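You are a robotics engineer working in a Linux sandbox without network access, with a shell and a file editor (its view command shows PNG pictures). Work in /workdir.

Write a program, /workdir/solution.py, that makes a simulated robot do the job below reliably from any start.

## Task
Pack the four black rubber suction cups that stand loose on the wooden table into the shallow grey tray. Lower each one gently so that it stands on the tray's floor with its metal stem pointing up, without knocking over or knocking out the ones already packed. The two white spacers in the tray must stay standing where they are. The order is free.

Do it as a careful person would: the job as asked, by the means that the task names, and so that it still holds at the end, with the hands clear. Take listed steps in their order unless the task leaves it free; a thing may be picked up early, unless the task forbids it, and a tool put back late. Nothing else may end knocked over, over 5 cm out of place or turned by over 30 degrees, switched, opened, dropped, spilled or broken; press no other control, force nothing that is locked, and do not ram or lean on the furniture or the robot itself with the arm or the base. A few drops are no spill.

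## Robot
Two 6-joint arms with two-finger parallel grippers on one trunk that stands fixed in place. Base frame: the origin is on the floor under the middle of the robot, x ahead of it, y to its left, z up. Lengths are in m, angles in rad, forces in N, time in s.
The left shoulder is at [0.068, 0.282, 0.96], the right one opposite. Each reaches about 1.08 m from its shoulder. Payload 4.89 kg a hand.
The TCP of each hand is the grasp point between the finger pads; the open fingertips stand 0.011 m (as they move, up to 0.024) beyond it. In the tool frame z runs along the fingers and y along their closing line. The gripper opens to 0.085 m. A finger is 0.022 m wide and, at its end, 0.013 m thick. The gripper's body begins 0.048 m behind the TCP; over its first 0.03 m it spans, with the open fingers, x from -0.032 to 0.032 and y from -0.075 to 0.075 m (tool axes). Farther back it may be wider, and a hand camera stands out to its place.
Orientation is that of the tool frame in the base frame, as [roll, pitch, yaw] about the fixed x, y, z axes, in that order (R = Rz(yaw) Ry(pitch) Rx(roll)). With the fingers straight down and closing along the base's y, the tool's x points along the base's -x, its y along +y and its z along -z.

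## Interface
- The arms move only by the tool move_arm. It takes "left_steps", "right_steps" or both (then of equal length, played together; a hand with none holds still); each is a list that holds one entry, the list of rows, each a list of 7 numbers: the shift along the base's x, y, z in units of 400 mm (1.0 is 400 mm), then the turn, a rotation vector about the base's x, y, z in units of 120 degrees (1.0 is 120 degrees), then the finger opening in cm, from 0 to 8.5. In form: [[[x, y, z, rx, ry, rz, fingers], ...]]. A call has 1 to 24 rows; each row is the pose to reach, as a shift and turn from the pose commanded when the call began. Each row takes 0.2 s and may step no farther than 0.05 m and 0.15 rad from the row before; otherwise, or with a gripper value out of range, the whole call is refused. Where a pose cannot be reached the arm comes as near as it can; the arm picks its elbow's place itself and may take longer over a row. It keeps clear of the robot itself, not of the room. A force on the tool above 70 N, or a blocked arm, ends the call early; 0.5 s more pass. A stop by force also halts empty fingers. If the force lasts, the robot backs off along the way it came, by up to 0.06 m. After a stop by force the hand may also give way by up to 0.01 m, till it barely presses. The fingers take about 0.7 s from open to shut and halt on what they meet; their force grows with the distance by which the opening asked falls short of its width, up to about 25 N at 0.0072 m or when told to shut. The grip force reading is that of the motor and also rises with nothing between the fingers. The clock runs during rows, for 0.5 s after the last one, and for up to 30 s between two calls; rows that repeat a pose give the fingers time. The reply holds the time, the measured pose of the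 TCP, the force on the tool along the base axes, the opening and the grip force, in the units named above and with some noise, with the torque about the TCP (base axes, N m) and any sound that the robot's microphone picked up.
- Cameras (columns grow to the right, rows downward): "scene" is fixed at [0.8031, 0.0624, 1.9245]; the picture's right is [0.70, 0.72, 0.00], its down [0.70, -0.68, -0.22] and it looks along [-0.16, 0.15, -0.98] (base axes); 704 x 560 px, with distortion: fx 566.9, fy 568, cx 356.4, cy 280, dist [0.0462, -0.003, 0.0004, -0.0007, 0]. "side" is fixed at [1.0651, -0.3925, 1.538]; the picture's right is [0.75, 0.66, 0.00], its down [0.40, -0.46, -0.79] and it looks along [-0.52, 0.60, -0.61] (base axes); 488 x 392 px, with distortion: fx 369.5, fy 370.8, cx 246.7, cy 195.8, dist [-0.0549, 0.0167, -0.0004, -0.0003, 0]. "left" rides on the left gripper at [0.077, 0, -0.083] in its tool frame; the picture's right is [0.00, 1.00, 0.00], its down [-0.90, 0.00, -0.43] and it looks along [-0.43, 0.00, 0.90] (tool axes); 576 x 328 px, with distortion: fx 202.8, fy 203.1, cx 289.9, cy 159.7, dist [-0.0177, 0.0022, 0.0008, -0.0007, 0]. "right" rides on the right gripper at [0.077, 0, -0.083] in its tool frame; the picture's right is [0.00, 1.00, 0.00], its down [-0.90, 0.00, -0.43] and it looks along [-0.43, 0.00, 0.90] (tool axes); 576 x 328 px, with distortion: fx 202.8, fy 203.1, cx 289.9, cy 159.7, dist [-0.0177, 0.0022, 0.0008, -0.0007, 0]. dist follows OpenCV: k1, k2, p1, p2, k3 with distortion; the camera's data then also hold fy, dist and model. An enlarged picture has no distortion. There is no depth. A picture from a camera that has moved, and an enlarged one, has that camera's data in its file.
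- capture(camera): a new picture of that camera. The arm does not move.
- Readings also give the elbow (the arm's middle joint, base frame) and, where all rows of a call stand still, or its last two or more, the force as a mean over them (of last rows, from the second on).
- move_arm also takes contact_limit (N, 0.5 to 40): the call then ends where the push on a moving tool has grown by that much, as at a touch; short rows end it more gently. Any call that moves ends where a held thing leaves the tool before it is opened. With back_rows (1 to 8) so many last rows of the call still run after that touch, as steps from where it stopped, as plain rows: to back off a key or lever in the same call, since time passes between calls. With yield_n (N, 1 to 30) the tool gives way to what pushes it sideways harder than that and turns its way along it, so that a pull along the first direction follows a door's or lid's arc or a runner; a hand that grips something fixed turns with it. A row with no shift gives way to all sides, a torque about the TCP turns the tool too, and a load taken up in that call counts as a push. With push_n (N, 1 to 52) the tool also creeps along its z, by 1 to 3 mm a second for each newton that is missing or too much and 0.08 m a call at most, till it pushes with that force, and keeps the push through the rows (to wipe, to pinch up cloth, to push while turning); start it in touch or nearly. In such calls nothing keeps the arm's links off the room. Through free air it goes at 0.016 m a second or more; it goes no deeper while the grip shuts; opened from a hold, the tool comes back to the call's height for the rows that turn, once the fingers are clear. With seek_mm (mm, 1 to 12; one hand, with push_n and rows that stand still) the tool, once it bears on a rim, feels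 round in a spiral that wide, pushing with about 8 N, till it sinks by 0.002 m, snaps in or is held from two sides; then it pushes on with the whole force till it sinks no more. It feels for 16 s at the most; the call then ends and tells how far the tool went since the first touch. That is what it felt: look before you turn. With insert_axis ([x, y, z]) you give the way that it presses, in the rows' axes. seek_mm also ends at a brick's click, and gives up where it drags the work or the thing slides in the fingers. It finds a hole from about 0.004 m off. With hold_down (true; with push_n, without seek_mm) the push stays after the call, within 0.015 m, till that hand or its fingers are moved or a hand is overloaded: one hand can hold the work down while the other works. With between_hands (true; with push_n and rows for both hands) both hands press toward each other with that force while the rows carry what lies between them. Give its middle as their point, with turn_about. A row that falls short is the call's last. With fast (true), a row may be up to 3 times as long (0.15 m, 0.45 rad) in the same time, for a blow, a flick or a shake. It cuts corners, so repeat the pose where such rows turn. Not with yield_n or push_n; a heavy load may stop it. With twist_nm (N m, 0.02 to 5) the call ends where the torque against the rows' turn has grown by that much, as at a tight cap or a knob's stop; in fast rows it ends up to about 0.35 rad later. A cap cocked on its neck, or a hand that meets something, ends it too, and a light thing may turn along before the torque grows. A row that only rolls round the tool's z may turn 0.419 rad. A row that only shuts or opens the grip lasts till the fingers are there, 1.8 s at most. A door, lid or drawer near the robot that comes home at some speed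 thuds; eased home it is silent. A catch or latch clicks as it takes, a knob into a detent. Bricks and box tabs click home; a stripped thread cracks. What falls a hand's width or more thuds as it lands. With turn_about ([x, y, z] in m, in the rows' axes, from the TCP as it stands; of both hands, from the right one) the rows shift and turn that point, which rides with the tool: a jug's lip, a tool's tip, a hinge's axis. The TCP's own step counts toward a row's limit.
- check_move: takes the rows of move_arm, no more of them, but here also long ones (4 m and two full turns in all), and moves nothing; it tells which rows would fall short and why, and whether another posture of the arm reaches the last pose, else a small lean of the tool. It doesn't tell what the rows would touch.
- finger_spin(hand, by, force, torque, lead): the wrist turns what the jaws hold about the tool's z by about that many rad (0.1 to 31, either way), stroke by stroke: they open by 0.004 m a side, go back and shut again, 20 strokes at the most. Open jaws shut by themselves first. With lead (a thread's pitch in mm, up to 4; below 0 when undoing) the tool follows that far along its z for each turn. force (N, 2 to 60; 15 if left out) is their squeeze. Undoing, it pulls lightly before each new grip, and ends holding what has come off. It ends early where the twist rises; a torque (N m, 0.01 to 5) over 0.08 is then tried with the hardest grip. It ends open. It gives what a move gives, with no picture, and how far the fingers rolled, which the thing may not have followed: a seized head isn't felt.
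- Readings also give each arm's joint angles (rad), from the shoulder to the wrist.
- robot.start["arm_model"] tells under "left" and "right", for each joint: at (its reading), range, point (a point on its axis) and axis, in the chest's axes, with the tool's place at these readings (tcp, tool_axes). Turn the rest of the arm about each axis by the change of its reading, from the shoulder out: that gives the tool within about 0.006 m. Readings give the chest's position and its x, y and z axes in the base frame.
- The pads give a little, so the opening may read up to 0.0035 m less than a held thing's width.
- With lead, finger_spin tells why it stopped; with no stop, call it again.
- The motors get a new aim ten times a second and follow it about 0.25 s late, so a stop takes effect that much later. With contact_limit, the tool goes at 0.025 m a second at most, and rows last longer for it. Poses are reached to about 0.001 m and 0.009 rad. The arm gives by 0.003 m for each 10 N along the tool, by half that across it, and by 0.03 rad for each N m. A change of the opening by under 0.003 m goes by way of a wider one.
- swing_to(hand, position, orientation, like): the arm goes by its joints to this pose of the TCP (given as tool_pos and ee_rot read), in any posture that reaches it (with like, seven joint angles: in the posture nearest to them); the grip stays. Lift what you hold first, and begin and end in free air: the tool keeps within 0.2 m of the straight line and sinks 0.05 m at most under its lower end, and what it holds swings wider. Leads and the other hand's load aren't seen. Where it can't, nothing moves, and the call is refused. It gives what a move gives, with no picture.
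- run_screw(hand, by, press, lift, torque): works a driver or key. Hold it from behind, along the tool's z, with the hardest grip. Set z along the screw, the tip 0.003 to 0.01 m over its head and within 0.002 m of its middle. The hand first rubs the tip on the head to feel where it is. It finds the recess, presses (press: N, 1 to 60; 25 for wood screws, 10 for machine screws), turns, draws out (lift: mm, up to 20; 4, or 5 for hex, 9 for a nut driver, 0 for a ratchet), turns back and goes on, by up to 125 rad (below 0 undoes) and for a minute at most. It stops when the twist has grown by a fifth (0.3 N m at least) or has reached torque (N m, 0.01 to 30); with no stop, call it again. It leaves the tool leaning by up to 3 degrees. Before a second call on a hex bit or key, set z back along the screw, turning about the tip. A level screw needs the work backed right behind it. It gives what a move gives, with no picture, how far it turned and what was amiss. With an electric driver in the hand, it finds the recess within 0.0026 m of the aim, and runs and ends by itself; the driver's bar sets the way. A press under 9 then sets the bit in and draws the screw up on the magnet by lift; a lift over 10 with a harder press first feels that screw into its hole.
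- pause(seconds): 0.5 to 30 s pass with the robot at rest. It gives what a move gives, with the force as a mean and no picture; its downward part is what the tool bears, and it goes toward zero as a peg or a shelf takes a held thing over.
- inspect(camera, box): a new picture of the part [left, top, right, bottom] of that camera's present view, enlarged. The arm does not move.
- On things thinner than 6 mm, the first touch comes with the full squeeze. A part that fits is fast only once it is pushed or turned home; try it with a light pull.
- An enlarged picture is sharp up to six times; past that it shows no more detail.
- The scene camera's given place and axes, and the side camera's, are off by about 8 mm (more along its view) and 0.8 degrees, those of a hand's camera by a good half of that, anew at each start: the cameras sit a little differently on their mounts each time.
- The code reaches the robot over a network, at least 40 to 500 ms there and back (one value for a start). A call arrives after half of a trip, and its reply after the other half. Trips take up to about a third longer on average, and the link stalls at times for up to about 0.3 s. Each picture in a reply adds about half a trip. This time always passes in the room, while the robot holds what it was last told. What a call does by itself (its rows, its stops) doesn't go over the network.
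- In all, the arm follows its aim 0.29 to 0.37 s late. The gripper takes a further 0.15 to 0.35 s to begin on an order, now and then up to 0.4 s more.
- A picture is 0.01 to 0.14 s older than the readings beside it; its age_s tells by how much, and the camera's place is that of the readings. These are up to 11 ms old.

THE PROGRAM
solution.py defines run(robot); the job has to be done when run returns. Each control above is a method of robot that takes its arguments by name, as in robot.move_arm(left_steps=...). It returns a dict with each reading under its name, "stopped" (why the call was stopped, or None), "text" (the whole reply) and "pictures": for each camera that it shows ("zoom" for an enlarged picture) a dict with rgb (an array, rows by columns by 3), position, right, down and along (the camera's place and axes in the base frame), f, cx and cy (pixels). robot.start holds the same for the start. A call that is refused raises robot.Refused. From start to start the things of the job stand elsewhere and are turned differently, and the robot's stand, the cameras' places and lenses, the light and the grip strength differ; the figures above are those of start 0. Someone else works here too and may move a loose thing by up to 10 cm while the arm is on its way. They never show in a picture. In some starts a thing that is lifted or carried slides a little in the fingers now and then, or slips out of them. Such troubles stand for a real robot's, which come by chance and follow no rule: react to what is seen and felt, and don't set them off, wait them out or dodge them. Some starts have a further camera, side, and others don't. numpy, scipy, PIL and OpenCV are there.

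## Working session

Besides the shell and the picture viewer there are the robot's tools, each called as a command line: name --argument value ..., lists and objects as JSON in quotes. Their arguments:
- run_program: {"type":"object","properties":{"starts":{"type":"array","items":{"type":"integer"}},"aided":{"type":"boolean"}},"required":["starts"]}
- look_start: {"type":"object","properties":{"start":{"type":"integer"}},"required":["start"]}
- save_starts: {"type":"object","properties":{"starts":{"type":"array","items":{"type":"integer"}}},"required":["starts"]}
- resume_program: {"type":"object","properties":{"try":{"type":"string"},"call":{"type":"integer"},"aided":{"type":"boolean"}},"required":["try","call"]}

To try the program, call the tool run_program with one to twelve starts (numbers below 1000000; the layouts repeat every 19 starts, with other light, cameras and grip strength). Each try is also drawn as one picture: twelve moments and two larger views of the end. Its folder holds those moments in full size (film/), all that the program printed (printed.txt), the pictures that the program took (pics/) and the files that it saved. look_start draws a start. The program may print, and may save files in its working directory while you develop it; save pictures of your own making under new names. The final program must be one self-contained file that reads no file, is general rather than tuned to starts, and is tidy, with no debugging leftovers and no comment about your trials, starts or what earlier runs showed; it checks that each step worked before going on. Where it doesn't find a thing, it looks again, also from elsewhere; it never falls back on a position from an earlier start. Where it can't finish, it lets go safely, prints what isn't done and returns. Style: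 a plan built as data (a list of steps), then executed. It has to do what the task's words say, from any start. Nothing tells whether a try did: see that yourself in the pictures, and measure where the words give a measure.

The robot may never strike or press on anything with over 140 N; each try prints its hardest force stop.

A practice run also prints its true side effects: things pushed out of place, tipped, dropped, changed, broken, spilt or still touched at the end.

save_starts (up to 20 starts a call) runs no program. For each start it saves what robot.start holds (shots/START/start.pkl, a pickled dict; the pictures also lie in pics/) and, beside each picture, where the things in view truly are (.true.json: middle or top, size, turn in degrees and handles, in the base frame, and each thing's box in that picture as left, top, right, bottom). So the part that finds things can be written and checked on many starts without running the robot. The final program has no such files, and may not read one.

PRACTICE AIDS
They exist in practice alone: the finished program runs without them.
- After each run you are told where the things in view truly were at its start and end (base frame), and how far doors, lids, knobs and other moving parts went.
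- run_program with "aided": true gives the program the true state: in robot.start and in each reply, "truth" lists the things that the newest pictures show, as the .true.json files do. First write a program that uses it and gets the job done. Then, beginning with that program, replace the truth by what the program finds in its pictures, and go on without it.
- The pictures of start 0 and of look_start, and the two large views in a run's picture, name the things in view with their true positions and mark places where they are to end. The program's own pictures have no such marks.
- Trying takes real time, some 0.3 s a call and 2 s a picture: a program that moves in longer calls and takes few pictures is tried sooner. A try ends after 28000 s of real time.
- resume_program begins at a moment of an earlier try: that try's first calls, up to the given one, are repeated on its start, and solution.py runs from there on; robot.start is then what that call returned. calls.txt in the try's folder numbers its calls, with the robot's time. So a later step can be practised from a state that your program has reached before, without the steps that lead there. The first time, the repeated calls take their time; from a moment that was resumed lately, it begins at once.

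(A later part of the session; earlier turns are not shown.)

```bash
    def survey(self):
        """Find the tray and the cups: with the fixed cameras, and what they miss with the hands."""
        self.chart, self.tray, self.loose, self.packed = None, None, [], []
        sweep = [(hand, self.ahead + [x, y * np.sign(hand.base[1]), 0])
                 for hand in self.hands for x, y in ((-0.05, 0.15), (0.17, 0.15), (0.17, 0.55), (-0.05, 0.55))]
        for camera, spot in [(camera, None) for camera in self.fixed] + [(hand.camera, spot) for hand, spot in sweep]:
            if spot is not None:
                for hand in self.hands:
                    if hand is not camera.hand:
                        self.park(hand)
                camera.hand.move(camera.hand.lookout(spot if self.level is None else self.at_level(spot), 0.32, 0))
            self.search(camera)
            if self.tray and len(self.loose) >= CUP_COUNT:
                return
        if not self.tray or not self.loose:
            raise Setback("the tray or the cups cannot be seen")

    def feel_level(self, hand, cup):
        """Touch the bare table beside a cup with shut fingers to learn its height."""
        expected = cup.point[2] - self.support(cup.point)[2] + self.level
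        spot = self.free_spot(cup.point, hand)
        over = Pose(np.append(spot[:2], expected + TIP + 0.014), attitude(bearing(spot - hand.base), 0))
        hand.opening = 0.008
        hand.move(over.shifted(0.05 * UP), over, pace=0.03)
        touched = hand.creep(-0.028 * UP, 0.0008)
        level = hand.pose.point[2] - TIP
        hand.rise(expected + 0.09)
        if not touched or abs(level - expected) > 0.012:
            raise Setback("the table was not felt where it was seen")
        self.tray.point[2] = self.chart.middle[2] = self.level = level
        self.level_felt = True

    def calibrate(self, hand):
        """Find how a hand's camera sits on its mount, from three sides of one cup."""
        if hand.calibrated:
            return
        cup = min(self.loose + self.packed, key=lambda cup: gap(cup.point, hand.base) + cup.tilt)
        yaw, sightings = bearing(cup.point - hand.base), []
        for swing in (0, -0.7, 0.7, 0, -0.7, 0.7):
            if self.sight(hand, cup, 0.17 if sightings else 0.2, yaw + swing) > 0.014:
                sightings = []
            view = hand.camera.close
            sightings.append((view.given, view.pose.inverse().carry(cup.point)))
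            if len(sightings) == 3:
                break
        if not self.level_felt:
            self.feel_level(hand, cup)
        foot = self.support(cup.point)[2] + CUP_RADIUS * np.sin(cup.tilt)
        foot_slack = 0.0003 if cup.tilt < MOST_TILT else 0.01

        def misses(guess):
            error, place = guess[:6], guess[6:]
            seen = [given.nudged(error).carry(local) - place for given, local in sightings]
            return np.concatenate([np.ravel(seen) / 0.0004, error / ([0.004] * 3 + [0.006] * 3),
                                   [(place[2] - foot) / foot_slack]])

        fit = least_squares(misses, np.append(np.zeros(6), cup.point), x_scale=0.001)
        if len(sightings) < 3 or np.abs(fit.fun).max() > 4:
            raise Setback("the views of a cup do not agree")
        hand.camera.mount_error, hand.calibrated = fit.x[:6], True
        cup.point = fit.x[6:]

    def inspect_tray(self):
        """Measure the tray and the spacers, and tell the packed cups from the loose ones."""
        hand = min(self.hands, key=lambda hand: gap(hand.base, self.tray.point) - 0.05 * hand.calibrated)
        self.calibrate(hand)
        across = wrapped(2 * bearing(self.tray.axes[:, 1])) / 2
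        for swing in (0, 0.4, -0.4):
            view = self.go_look(hand, self.tray.point, 0.26, across + swing)
            tray = find_tray(view, self.tray.point, 0.2)
            self.spacers = find_spacers(view, tray) if tray else []
            if len(self.spacers) == SPACER_COUNT:
                break
        if not tray:
            raise Setback("the tray is no longer where it was seen")
        self.tray = tray
        spots = [spot for spot in dark_spots(view, tray.point, 0.2) if self.over_tray(spot) < 0.03]
        cups = [cup for cup in (hand.camera.measure(self.support(spot)) for spot in spots) if cup]
        others = self.loose + self.packed
        for cup in cups:
            others.sort(key=lambda other: gap(other.point, cup.point))
            others = others[1:] if others and gap(others[0].point, cup.point) < 0.045 else others
        self.packed = [cup for cup in cups
                       if self.stands_in_tray(cup) and any(gap(cup.point, spot) < 0.008 for spot in self.set_down)]
        self.loose = others + [cup for cup in cups if all(cup is not packed for packed in self.packed)]
        self.chart.note(view, self.loose + self.packed, tray)

    # Steps of an errand.

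    def find_cup(self, errand):
        """Look at the cup from close by, and choose the hold."""
        self.calibrate(errand.hand)
        if self.sight(errand.hand, errand.cup) > 0.04:
            self.sight(errand.hand, errand.cup)
        cost, errand.hold, errand.rest = self.best_hold(errand.hand, errand.cup, errand.goal)
        if cost == np.inf:
            toward = errand.cup.point + 0.25 * unit(self.tray.point - errand.cup.point)
            errand.goal = self.free_spot(toward, errand.hand, but=errand.cup)
            cost, errand.hold, errand.rest = self.best_hold(errand.hand, errand.cup, errand.goal)
        if cost == np.inf:
            raise Setback("a cup is out of reach")

    def check_cup(self, errand, within):
        """Measure the cup afresh; it must not have been moved."""
        cup = errand.hand.camera.measure(self.support(errand.cup.point), 0.008)
        if not cup or np.linalg.norm(cup.point - errand.cup.point) > within:
            raise Setback("the cup was moved")
        errand.cup.point = cup.point

    def grasp_pose(self, errand):
        """Where the tool takes the cup; one that stands is known to be upright on its support."""
        cup = errand.cup
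        if cup.tilt < MOST_TILT:
            cup = Pose(self.support(cup.point), turn(bearing(cup.axes[:, 0]) * UP))
        return cup @ errand.hold.tool

    def reach_for_cup(self, errand):
        """Bring the open fingers round the cup, watching it on the way."""
        hand = errand.hand
        hand.opening = errand.hold.opening
        tool = self.grasp_pose(errand)
        back = unit(UP - tool.axes[:, 2])
        hand.move(tool.shifted(0.05 * back), tool.shifted(0.02 * back), pace=0.03)
        self.check_cup(errand, 0.005)
        tool = self.grasp_pose(errand)
        hand.settle(tool.shifted(0.02 * back), 0.003)
        if hand.creep(tool.point - hand.pose.point, 0.0025):
            raise Setback("the fingers met something on their way down")
        self.check_cup(errand, 0.003)
        hand.settle(self.grasp_pose(errand))

    def holds_cup(self, errand):
        return abs(errand.hand.width - errand.hold.width) < 0.004

    def take_cup(self, errand):
        """Shut the fingers, which centres the cup between them."""
        hand = errand.hand
        standing = self.grasp_pose(errand) @ errand.hold.tool.inverse()
        hand.grip(0)
        if not self.holds_cup(errand):
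            hand.grip(errand.hold.opening)
            raise Setback("the fingers did not shut on the cup as they should")
        offset = hand.pose.inverse().carry(standing.point) * [1, 0, 1]
        errand.hold.tool = Pose(offset, errand.hold.tool.axes.T).inverse()
        self.carrying = errand

    def carry_cup(self, errand):
        """Lift the cup a little and bring it over its goal."""
        hand, tool = errand.hand, errand.hold.tool
        cup = hand.pose @ tool.inverse()
        way = self.route(errand, cup.point)
        way[:, 2] = np.maximum(way[:, 2], np.linspace(cup.point[2] + 0.012, self.level, len(way)))
        axes = Slerp([0, 1], Rotation.from_matrix([cup.axes, errand.rest.axes]))(np.linspace(0, 1, len(way)))
        path = [Pose(point, one) @ tool for point, one in zip(way, axes.as_matrix())]
        hand.move(path[0], pace=0.01)
        if self.holds_cup(errand):
            hand.move(*path[1:], pace=0.025)
        if not self.holds_cup(errand):
            raise Setback("the cup slipped out of the fingers")

    def check_slot(self, errand):
        """See that the tray is still there and that no other cup has come into the slot."""
        if self.over_tray(errand.goal) > 0:
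            return
        view = errand.hand.camera.look()
        tray = find_tray(view, self.tray.point, 0.2)
        if tray and gap(tray.point, self.tray.point) > 0.01:
            self.tray = tray
            raise Setback("the tray was moved")
        errand.hand.camera.enlarge((errand.hand.pose @ errand.hold.tool.inverse()).point, 0.008)

    def lower_cup(self, errand):
        """Down until the cup is felt to stand."""
        hand = errand.hand
        tool = errand.rest @ errand.hold.tool
        hand.move(tool.shifted(0.011 * UP), pace=0.008)
        hand.settle(tool.shifted(0.011 * UP), 0.002)
        touched = hand.creep(tool.point - 0.004 * UP - hand.pose.point, 0.0007)
        if not self.holds_cup(errand):
            raise Setback("the cup slipped out of the fingers")
        if not touched:
            raise Setback("the cup was not felt to stand")

    def release_cup(self, errand):
        hand = errand.hand
        hand.grip(errand.hold.opening - 0.004)
        self.carrying = None
        errand.cup.point, errand.cup.axes = errand.rest.point, errand.rest.axes
        hand.rise(hand.pose.point[2] + 0.05)

    def confirm_cup(self, errand):
        """See that the cup stands where it was put."""
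        cup = errand.hand.camera.measure(errand.goal)
        if not cup or cup.tilt > MOST_TILT:
            raise Setback("the cup is not seen standing where it was put")
        errand.cup.point, errand.cup.axes = cup.point, cup.axes
        if self.stands_in_tray(cup):
            self.set_down.append(cup.point)
            self.packed.append(errand.cup)
            self.loose = [other for other in self.loose if other is not errand.cup]

    def divert(self, errand):
        """Make a free spot on the table the goal of a cup that is still held."""
        errand.goal = self.free_spot(errand.hand.pose.point, errand.hand, but=errand.cup)
        errand.rest = self.best_rest(errand.hand, errand.hold, errand.goal, self.tops(but=errand.cup))[1]

    def let_go(self, errand):
        errand.hand.grip(errand.hold.opening - 0.004)
        self.carrying = None

    # Plans: lists of (step, its arguments).

    def parking_plan(self):
        return [(self.park, hand) for hand in self.hands]

    def survey_plan(self):
        return self.parking_plan() + [(self.survey,), (self.inspect_tray,)]

    def packing_plan(self):
        """Each loose cup gets the nearest slot and the handier arm; cups over the tray go first."""
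        if not self.loose:
            return []
        slots = plan_slots(self.tray, self.spacers, self.packed, max(CUP_COUNT - len(self.packed), len(self.loose)))
        slots = min(permutations(slots, len(self.loose)),
                    key=lambda order: sum(gap(cup.point, slot) ** 2 for cup, slot in zip(self.loose, order)))
        errands = []
        for cup, slot in zip(self.loose, slots):
            hand = min(self.hands, key=lambda hand: (self.best_hold(hand, cup, slot)[0] - hand.calibrated,
                                                     gap(cup.point, hand.base)))
            errands.append(Errand(hand, cup, slot))
        errands.sort(key=lambda errand: (self.over_tray(errand.cup.point) > CUP_RADIUS,
                                         not errand.hand.calibrated, errand.hand.name,
                                         gap(errand.goal, self.tray.point)))
        steps = [self.find_cup, self.reach_for_cup, self.take_cup, self.carry_cup,
                 self.check_slot, self.lower_cup, self.release_cup, self.confirm_cup]
        return [(step, errand) for errand in errands for step in steps]

    def rescue_plan(self):
        """After a setback: a cup that is still held is set down on the table."""
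        errand = self.carrying
        if errand is None:
            return []
        if not self.holds_cup(errand):
            return [(self.let_go, errand)]
        return [(step, errand) for step in (self.divert, self.carry_cup, self.lower_cup, self.release_cup)]

    def left_undone(self):
        missing = [f"only {len(self.packed)} of {CUP_COUNT} cups are seen standing in the tray"
                   ] * (len(self.packed) < CUP_COUNT)
        return missing + [f"only {len(self.spacers)} of {SPACER_COUNT} spacers are seen standing"
                          ] * (len(self.spacers) < SPACER_COUNT)


def execute(plan, refused):
    """Run the steps in order; says whether all of them worked."""
    for step, *arguments in plan:
        try:
            step(*arguments)
        except (Setback, refused) as setback:
            print(f"{step.__name__}: {setback}")
            return False
    return True


def run(robot):
    job = Job(robot)
    for _ in range(ROUNDS):
        if execute(job.survey_plan(), robot.Refused):
            plan = job.packing_plan()
            if not plan:
                break
            execute(plan, robot.Refused)
        for _ in range(2):
            execute(job.rescue_plan(), robot.Refused)
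        if job.carrying:
            execute([(job.let_go, job.carrying)], robot.Refused)
    execute(job.parking_plan(), robot.Refused)
    undone = job.left_undone()
    print("Not done: " + "; ".join(undone) if undone else "All four cups stand in the tray.")
E
cat > src/z_dev.py <<'E'


# ---- development tracing
import time as _t
def _f(p): return np.round(1000*np.asarray(p),1).tolist()
def _d(c): return None if c is None else '%s t%.1f y%.0f'%(_f(c.point),np.degrees(c.tilt),np.degrees(bearing(c.axes[:,0]))%60)
_q=[0]
_quality=CupFinder.quality
def _qq(self,cup):
    q=_quality(self,cup);_q[0]=max(_q[0],q);return q
CupFinder.quality=_qq
_measure=Camera.measure
def _m(self,spot,reach=0.012):
    _q[0]=0;c=_measure(self,spot,reach);print('    measure',self.name,_f(spot),'->',_d(c),'q%.2f'%_q[0]);return c
Camera.measure=_m
def _wrap(name):
    f=getattr(Job,name)
    def g(self,*a,**k):
        t=_t.process_time()
        try: return f(self,*a,**k)
        finally:
            e=a[0] if a and isinstance(a[0],Errand) else None
            h=e.hand if e else a[0] if a and isinstance(a[0],Hand) else None
            s='%s clock %s cpu %.1f'%(name,max(x.reading['clock'] for x in self.hands),_t.process_time()-t)
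            if h: s+=' %s %s w%.1f F%s'%(h.name,_f(h.pose.point),1000*h.width,h.reading[h.name+'_contact_force'])
            if name=='find_cup' and e.hold: s+=' lean %.0f goal %s stretch %.3f %.3f'%(180-np.degrees(e.hold.tool.tilt),_f(e.goal),h.stretch(e.cup@e.hold.tool),h.stretch(e.rest@e.hold.tool))
            if name=='reach_for_cup': s+=' err %s'%_f(h.pose.point-self.grasp_pose(e).point)
            if name=='lower_cup': s+=' err %s'%_f(h.pose.point-(e.rest@e.hold.tool).point)
            if name=='calibrate': s+=' mount %s'%_f(h.camera.mount_error)
            if name in('survey','feel_level','inspect_tray') and self.tray: s+=' level %.4f tray %s %.1f spacers %s loose %s packed %d'%(self.level,_f(self.tray.point),np.degrees(bearing(self.tray.axes[:,0])),[_f(x[:2]) for x in self.spacers],[_f(c.point[:2]) for c in self.loose],len(self.packed))
            if not(name=='calibrate' and _t.process_time()-t<.01): print(s)
    g.__name__=name;setattr(Job,name,g)
for _n in 'survey feel_level calibrate inspect_tray find_cup reach_for_cup take_cup carry_cup check_slot lower_cup release_cup confirm_cup divert packing_plan'.split(): _wrap(_n)
_route=Job.route
def _r(self,e,s):
    w=_route(self,e,s);print('    route',[np.round(1000*p).astype(int).tolist() for p in w[::8]],'max z',round(w[:,2].max(),3));return w
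Job.route=_r
_run=run
def run(robot):
    import sys,io,contextlib
    out=sys.stdout
    with open('trace.txt','w',buffering=1) as f, contextlib.redirect_stdout(f): _run(robot)
    import re
    print(''.join(l[:150].rstrip()+'\n' for l in open('trace.txt') if re.match(r'\w+:|All|Not|DROP',l)))
E
cat > build.sh <<'E'
#!/bin/bash
cd /workdir; cat src/[a-e]_*.py > solution.py
for x in "$@"; do cat src/z_$x.py >> solution.py; done
python3 -c "import solution"
E
chmod +x build.sh; ./build.sh dev
```

```text
(no output)
```

run_program --starts '[0]'

```text
start 0: the program ran to its end; ended at 243 s after 111 calls; force stops 0; side effects: none; picture: runs/004_start0/film.png
truly, at the start (base frame, m): spare suction cup middle [0.603, 0.133, 0.934], turned 164.0 degrees; seal tray top [0.75, 0.155, 0.924], turned -90.0 degrees; spare suction cup middle [0.824, 0.529, 0.934], turned -90.0 degrees; spare suction cup middle [0.758, -0.104, 0.934], turned 179.0 degrees; spare suction cup middle [0.666, -0.121, 0.934], turned 28.0 degrees; white nylon spacer middle [0.775, 0.24, 0.936], turned -90.0 degrees; white nylon spacer middle [0.725, 0.07, 0.936], turned -90.0 degrees; grey seal tray middle [0.75, 0.155, 0.927], turned -90.0 degrees; brass thumb nut middle [0.73, -0.165, 0.928], turned -90.0 degrees
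truly, at the end (base frame, m): spare suction cup middle [0.77, 0.174, 0.938], turned -169.0 degrees; seal tray top [0.75, 0.154, 0.924], turned -90.0 degrees; spare suction cup middle [0.732, 0.214, 0.938], turned -107.0 degrees; spare suction cup middle [0.77, 0.098, 0.938], turned -160.0 degrees; spare suction cup middle [0.733, 0.134, 0.938], turned 67.0 degrees; white nylon spacer middle [0.775, 0.239, 0.936], turned -90.0 degrees; white nylon spacer middle [0.725, 0.069, 0.936], turned -90.0 degrees
truly, parts that move: roller wheel turns from 0 (shut) to 360 (open) degrees: 0 at the start, 0 to 0 on the way, 0 at the end
All four cups stand in the tray.
```

```bash
cd /workdir; cut -c1-230 runs/004_start0/trace.txt
```

```text
    measure scene [826.0, 516.1, 960.0] -> [827.6, 530.4, 939.9] t0.4 y2 q0.91
    measure scene [678.0, -113.9, 960.0] -> [674.9, -118.7, 937.9] t0.7 y58 q0.96
    measure scene [766.0, -95.9, 960.0] -> [766.6, -101.1, 937.4] t0.9 y30 q0.95
    measure scene [616.0, 132.1, 960.0] -> [609.9, 134.6, 937.1] t0.3 y14 q0.96
survey clock 6.8 cpu 4.5 level 0.9376 tray [756.1, 156.2, 937.6] 90.3 spacers [] loose [[827.7, 531.5], [674.9, -118.7], [766.6, -101.1], [610.1, 134.5]] packed 0
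    measure left [598.1, 136.5, 937.6] -> [602.1, 133.4, 917.1] t0.7 y14 q0.95
    measure left [600.1, 137.4, 937.6] -> [602.0, 133.9, 917.4] t0.7 y14 q0.98
    measure left [598.0, 131.9, 937.6] -> [602.2, 132.9, 916.9] t0.9 y14 q0.91
feel_level clock 45.1 cpu 0.0 left [642.1, 3.3, 1005.8] w8.4 F[0.9, -1.1, -0.5] level 0.9202 tray [756.1, 156.2, 920.2] 90.3 spacers [] loose [[827.7, 531.5], [674.9, -118.7], [766.6, -101.1], [602.2, 132.9]] packed 0
calibrate clock 45.1 cpu 1.7 left [642.1, 3.3, 1005.8] w8.4 F[0.9, -1.1, -0.5] mount [0.5, 1.9, -2.7, -0.0, -0.3, -0.0]
inspect_tray clock 50.4 cpu 2.5 level 0.9202 tray [749.6, 155.5, 920.2] 90.0 spacers [[774.6, 240.5], [724.6, 70.5]] loose [[827.7, 531.5], [674.9, -118.7], [766.6, -101.1], [602.7, 133.5]] packed 0
packing_plan clock 50.4 cpu 2.9
    measure left [662.9, -116.7, 920.2] -> [665.7, -120.3, 920.6] t0.8 y58 q0.96
find_cup clock 58.0 cpu 0.8 left [689.0, -130.2, 1036.8] w30.2 F[-0.6, 0.0, 0.1] lean 0 goal [731.6, 135.9, 924.2] stretch 0.904 0.814
    measure left [665.7, -120.3, 920.2] -> [665.0, -120.1, 921.8] t0.2 y60 q1.00
    measure left [665.0, -120.1, 920.2] -> [664.9, -120.1, 922.0] t0.3 y60 q0.91
reach_for_cup clock 72.4 cpu 0.7 left [664.8, -121.1, 963.4] w30.2 F[0.6, -0.1, 0.1] err [-0.1, -1.0, 0.0]
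take_cup clock 74.5 cpu 0.0 left [664.8, -121.0, 963.7] w10.4 F[-0.5, 0.6, 0.2]
    route [[665, -120, 946], [660, -46, 946], [652, 24, 946], [654, 82, 946], [677, 121, 946], [732, 136, 946]] max z 0.946
carry_cup clock 82.2 cpu 0.4 left [733.2, 133.1, 991.9] w10.4 F[-0.3, -0.2, 0.3]
check_slot clock 82.2 cpu 0.4 left [733.2, 133.1, 991.9] w10.4 F[-0.3, -0.2, 0.3]
lower_cup clock 93.3 cpu 0.0 left [732.4, 135.3, 967.9] w10.4 F[0.0, 0.4, 0.7] err [0.2, -0.3, 0.2]
release_cup clock 97.8 cpu 0.0 left [732.7, 136.3, 1018.7] w26.3 F[-0.8, 0.4, -0.2]
    measure left [731.6, 135.9, 924.2] -> [732.3, 135.5, 925.0] t0.9 y38 q0.91
confirm_cup clock 97.8 cpu 0.4 left [732.7, 136.3, 1018.7] w26.3 F[-0.8, 0.4, -0.2]
    measure left [600.7, 133.5, 920.2] -> [602.5, 133.5, 920.7] t0.8 y14 q0.95
find_cup clock 101.4 cpu 0.9 left [634.6, 112.7, 1030.6] w30.5 F[-0.7, -0.3, 0.8] lean 0 goal [767.6, 175.1, 924.2] stretch 0.676 0.837
    measure left [602.5, 133.5, 920.2] -> [602.2, 133.4, 921.9] t0.4 y14 q0.97
    measure left [602.2, 133.4, 920.2] -> [601.7, 133.7, 922.2] t0.3 y16 q0.92
reach_for_cup clock 112.3 cpu 0.6 left [601.7, 133.2, 963.1] w30.5 F[-0.2, -0.2, 0.1] err [-0.0, -0.5, -0.3]
take_cup clock 115.3 cpu 0.0 left [601.7, 133.1, 963.1] w10.4 F[-0.7, 0.8, 0.8]
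    route [[601, 133, 946], [639, 187, 946], [691, 204, 946], [740, 197, 946], [771, 183, 946], [768, 175, 946]] max z 0.946
carry_cup clock 122.5 cpu 0.5 left [768.2, 173.1, 987.1] w10.4 F[-0.1, 0.4, 0.5]
check_slot clock 122.5 cpu 0.5 left [768.2, 173.1, 987.1] w10.4 F[-0.1, 0.4, 0.5]
lower_cup clock 132.0 cpu 0.0 left [768.5, 174.2, 967.1] w10.4 F[0.3, 0.5, 0.4] err [0.5, -0.7, -0.0]
release_cup clock 136.4 cpu 0.0 left [768.5, 174.2, 1016.9] w26.4 F[0.5, 0.6, -0.3]
    measure left [767.6, 175.1, 924.2] -> [768.9, 174.4, 925.0] t0.7 y44 q0.89
confirm_cup clock 136.4 cpu 0.3 left [768.5, 174.2, 1016.9] w26.4 F[0.5, 0.6, -0.3]
    measure left [752.6, -99.1, 920.2] -> [757.4, -103.2, 921.6] t0.4 y30 q0.98
find_cup clock 140.9 cpu 0.7 left [764.0, -99.6, 1041.4] w30.7 F[0.3, 0.6, -0.6] lean 10 goal [768.0, 97.2, 924.2] stretch 0.921 0.812
    measure left [757.4, -103.2, 920.2] -> [756.6, -103.4, 921.9] t0.2 y30 q0.98
    measure left [756.6, -103.4, 920.2] -> [756.6, -103.1, 922.1] t0.3 y30 q0.96
reach_for_cup clock 154.8 cpu 0.7 left [753.6, -101.8, 963.8] w30.7 F[0.2, 0.0, 0.4] err [0.6, -0.8, -0.1]
take_cup clock 156.8 cpu 0.0 left [753.6, -101.8, 963.8] w10.4 F[1.0, -0.1, -0.6]
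    route [[756, -104, 946], [806, -10, 946], [833, 39, 946], [836, 63, 946], [815, 76, 946], [768, 97, 946]] max z 0.946
carry_cup clock 164.1 cpu 0.4 left [766.2, 96.2, 991.7] w10.4 F[0.0, -0.5, -0.5]
check_slot clock 164.1 cpu 0.4 left [766.2, 96.2, 991.7] w10.4 F[0.0, -0.5, -0.5]
lower_cup clock 172.7 cpu 0.0 left [764.5, 98.4, 968.2] w10.4 F[-0.5, 0.4, 0.6] err [-0.3, 0.7, 0.4]
release_cup clock 177.1 cpu 0.0 left [763.8, 98.8, 1017.4] w26.4 F[0.0, -0.7, 0.1]
    measure left [768.0, 97.2, 924.2] -> [768.5, 98.1, 926.0] t0.5 y50 q0.97
confirm_cup clock 177.1 cpu 0.4 left [763.8, 98.8, 1017.4] w26.4 F[0.0, -0.7, 0.1]
    measure left [821.7, 529.5, 920.2] -> [823.9, 529.6, 920.6] t0.7 y0 q0.94
find_cup clock 182.1 cpu 1.0 left [863.6, 535.9, 1034.3] w30.4 F[0.2, -0.7, 0.3] lean 0 goal [731.2, 213.8, 924.2] stretch 0.857 0.783
    measure left [823.9, 529.6, 920.2] -> [823.3, 529.0, 921.8] t0.4 y60 q0.97
    measure left [823.3, 529.0, 920.2] -> [822.7, 529.0, 921.7] t0.3 y2 q0.87
reach_for_cup clock 190.7 cpu 0.7 left [822.5, 529.1, 962.3] w30.4 F[-0.4, 0.0, -0.6] err [-0.2, 0.1, -1.1]
take_cup clock 193.6 cpu 0.0 left [822.6, 529.2, 962.5] w10.4 F[-0.3, 0.0, -0.5]
    route [[823, 529, 946], [771, 424, 946], [710, 337, 946], [664, 271, 946], [663, 229, 946], [731, 214, 946]] max z 0.946
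carry_cup clock 204.4 cpu 0.5 left [731.3, 213.6, 990.3] w10.4 F[1.0, -0.4, 0.1]
check_slot clock 204.4 cpu 0.6 left [731.3, 213.6, 990.3] w10.4 F[1.0, -0.4, 0.1]
lower_cup clock 212.9 cpu 0.0 left [731.6, 213.4, 966.8] w10.4 F[0.8, -0.2, 0.8] err [0.4, -0.4, 0.3]
release_cup clock 217.4 cpu 0.0 left [731.2, 214.8, 1014.8] w26.5 F[-0.6, -0.3, -0.4]
    measure left [731.2, 213.8, 924.2] -> [731.6, 214.1, 925.1] t0.7 y46 q0.91
confirm_cup clock 217.4 cpu 0.4 left [731.2, 214.8, 1014.8] w26.5 F[-0.6, -0.3, -0.4]
    measure scene [774.0, 100.1, 920.2] -> [776.6, 100.6, 941.0] t0.1 y52 q1.00
    measure scene [774.0, 178.1, 920.2] -> [776.1, 176.6, 942.6] t0.2 y42 q0.98
    measure scene [738.0, 138.1, 920.2] -> [739.9, 136.9, 942.6] t0.3 y38 q0.96
    measure scene [736.0, 218.1, 920.2] -> [738.5, 216.0, 941.6] t0.3 y44 q0.97
survey clock 222.5 cpu 3.5 level 0.9202 tray [755.8, 158.2, 920.2] 90.4 spacers [[774.6, 240.5], [724.6, 70.5]] loose [[776.1, 101.4], [775.5, 179.2], [738.5, 138.6], [737.1, 219.4]] packed 0
    measure left [768.0, 99.2, 924.2] -> [769.4, 98.6, 924.7] t0.6 y50 q0.92
    measure left [732.0, 135.2, 924.2] -> [732.8, 135.3, 924.6] t0.6 y36 q0.96
    measure left [766.0, 173.2, 924.2] -> [769.4, 174.8, 925.1] t0.7 y40 q0.89
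    measure left [732.0, 211.2, 924.2] -> [732.2, 214.6, 925.2] t0.8 y44 q0.89
inspect_tray clock 233.6 cpu 1.6 level 0.9202 tray [750.0, 155.2, 920.2] 89.9 spacers [[775.0, 240.2], [724.0, 70.2]] loose [] packed 4
packing_plan clock 233.6 cpu 0.0
All four cups stand in the tray.
```

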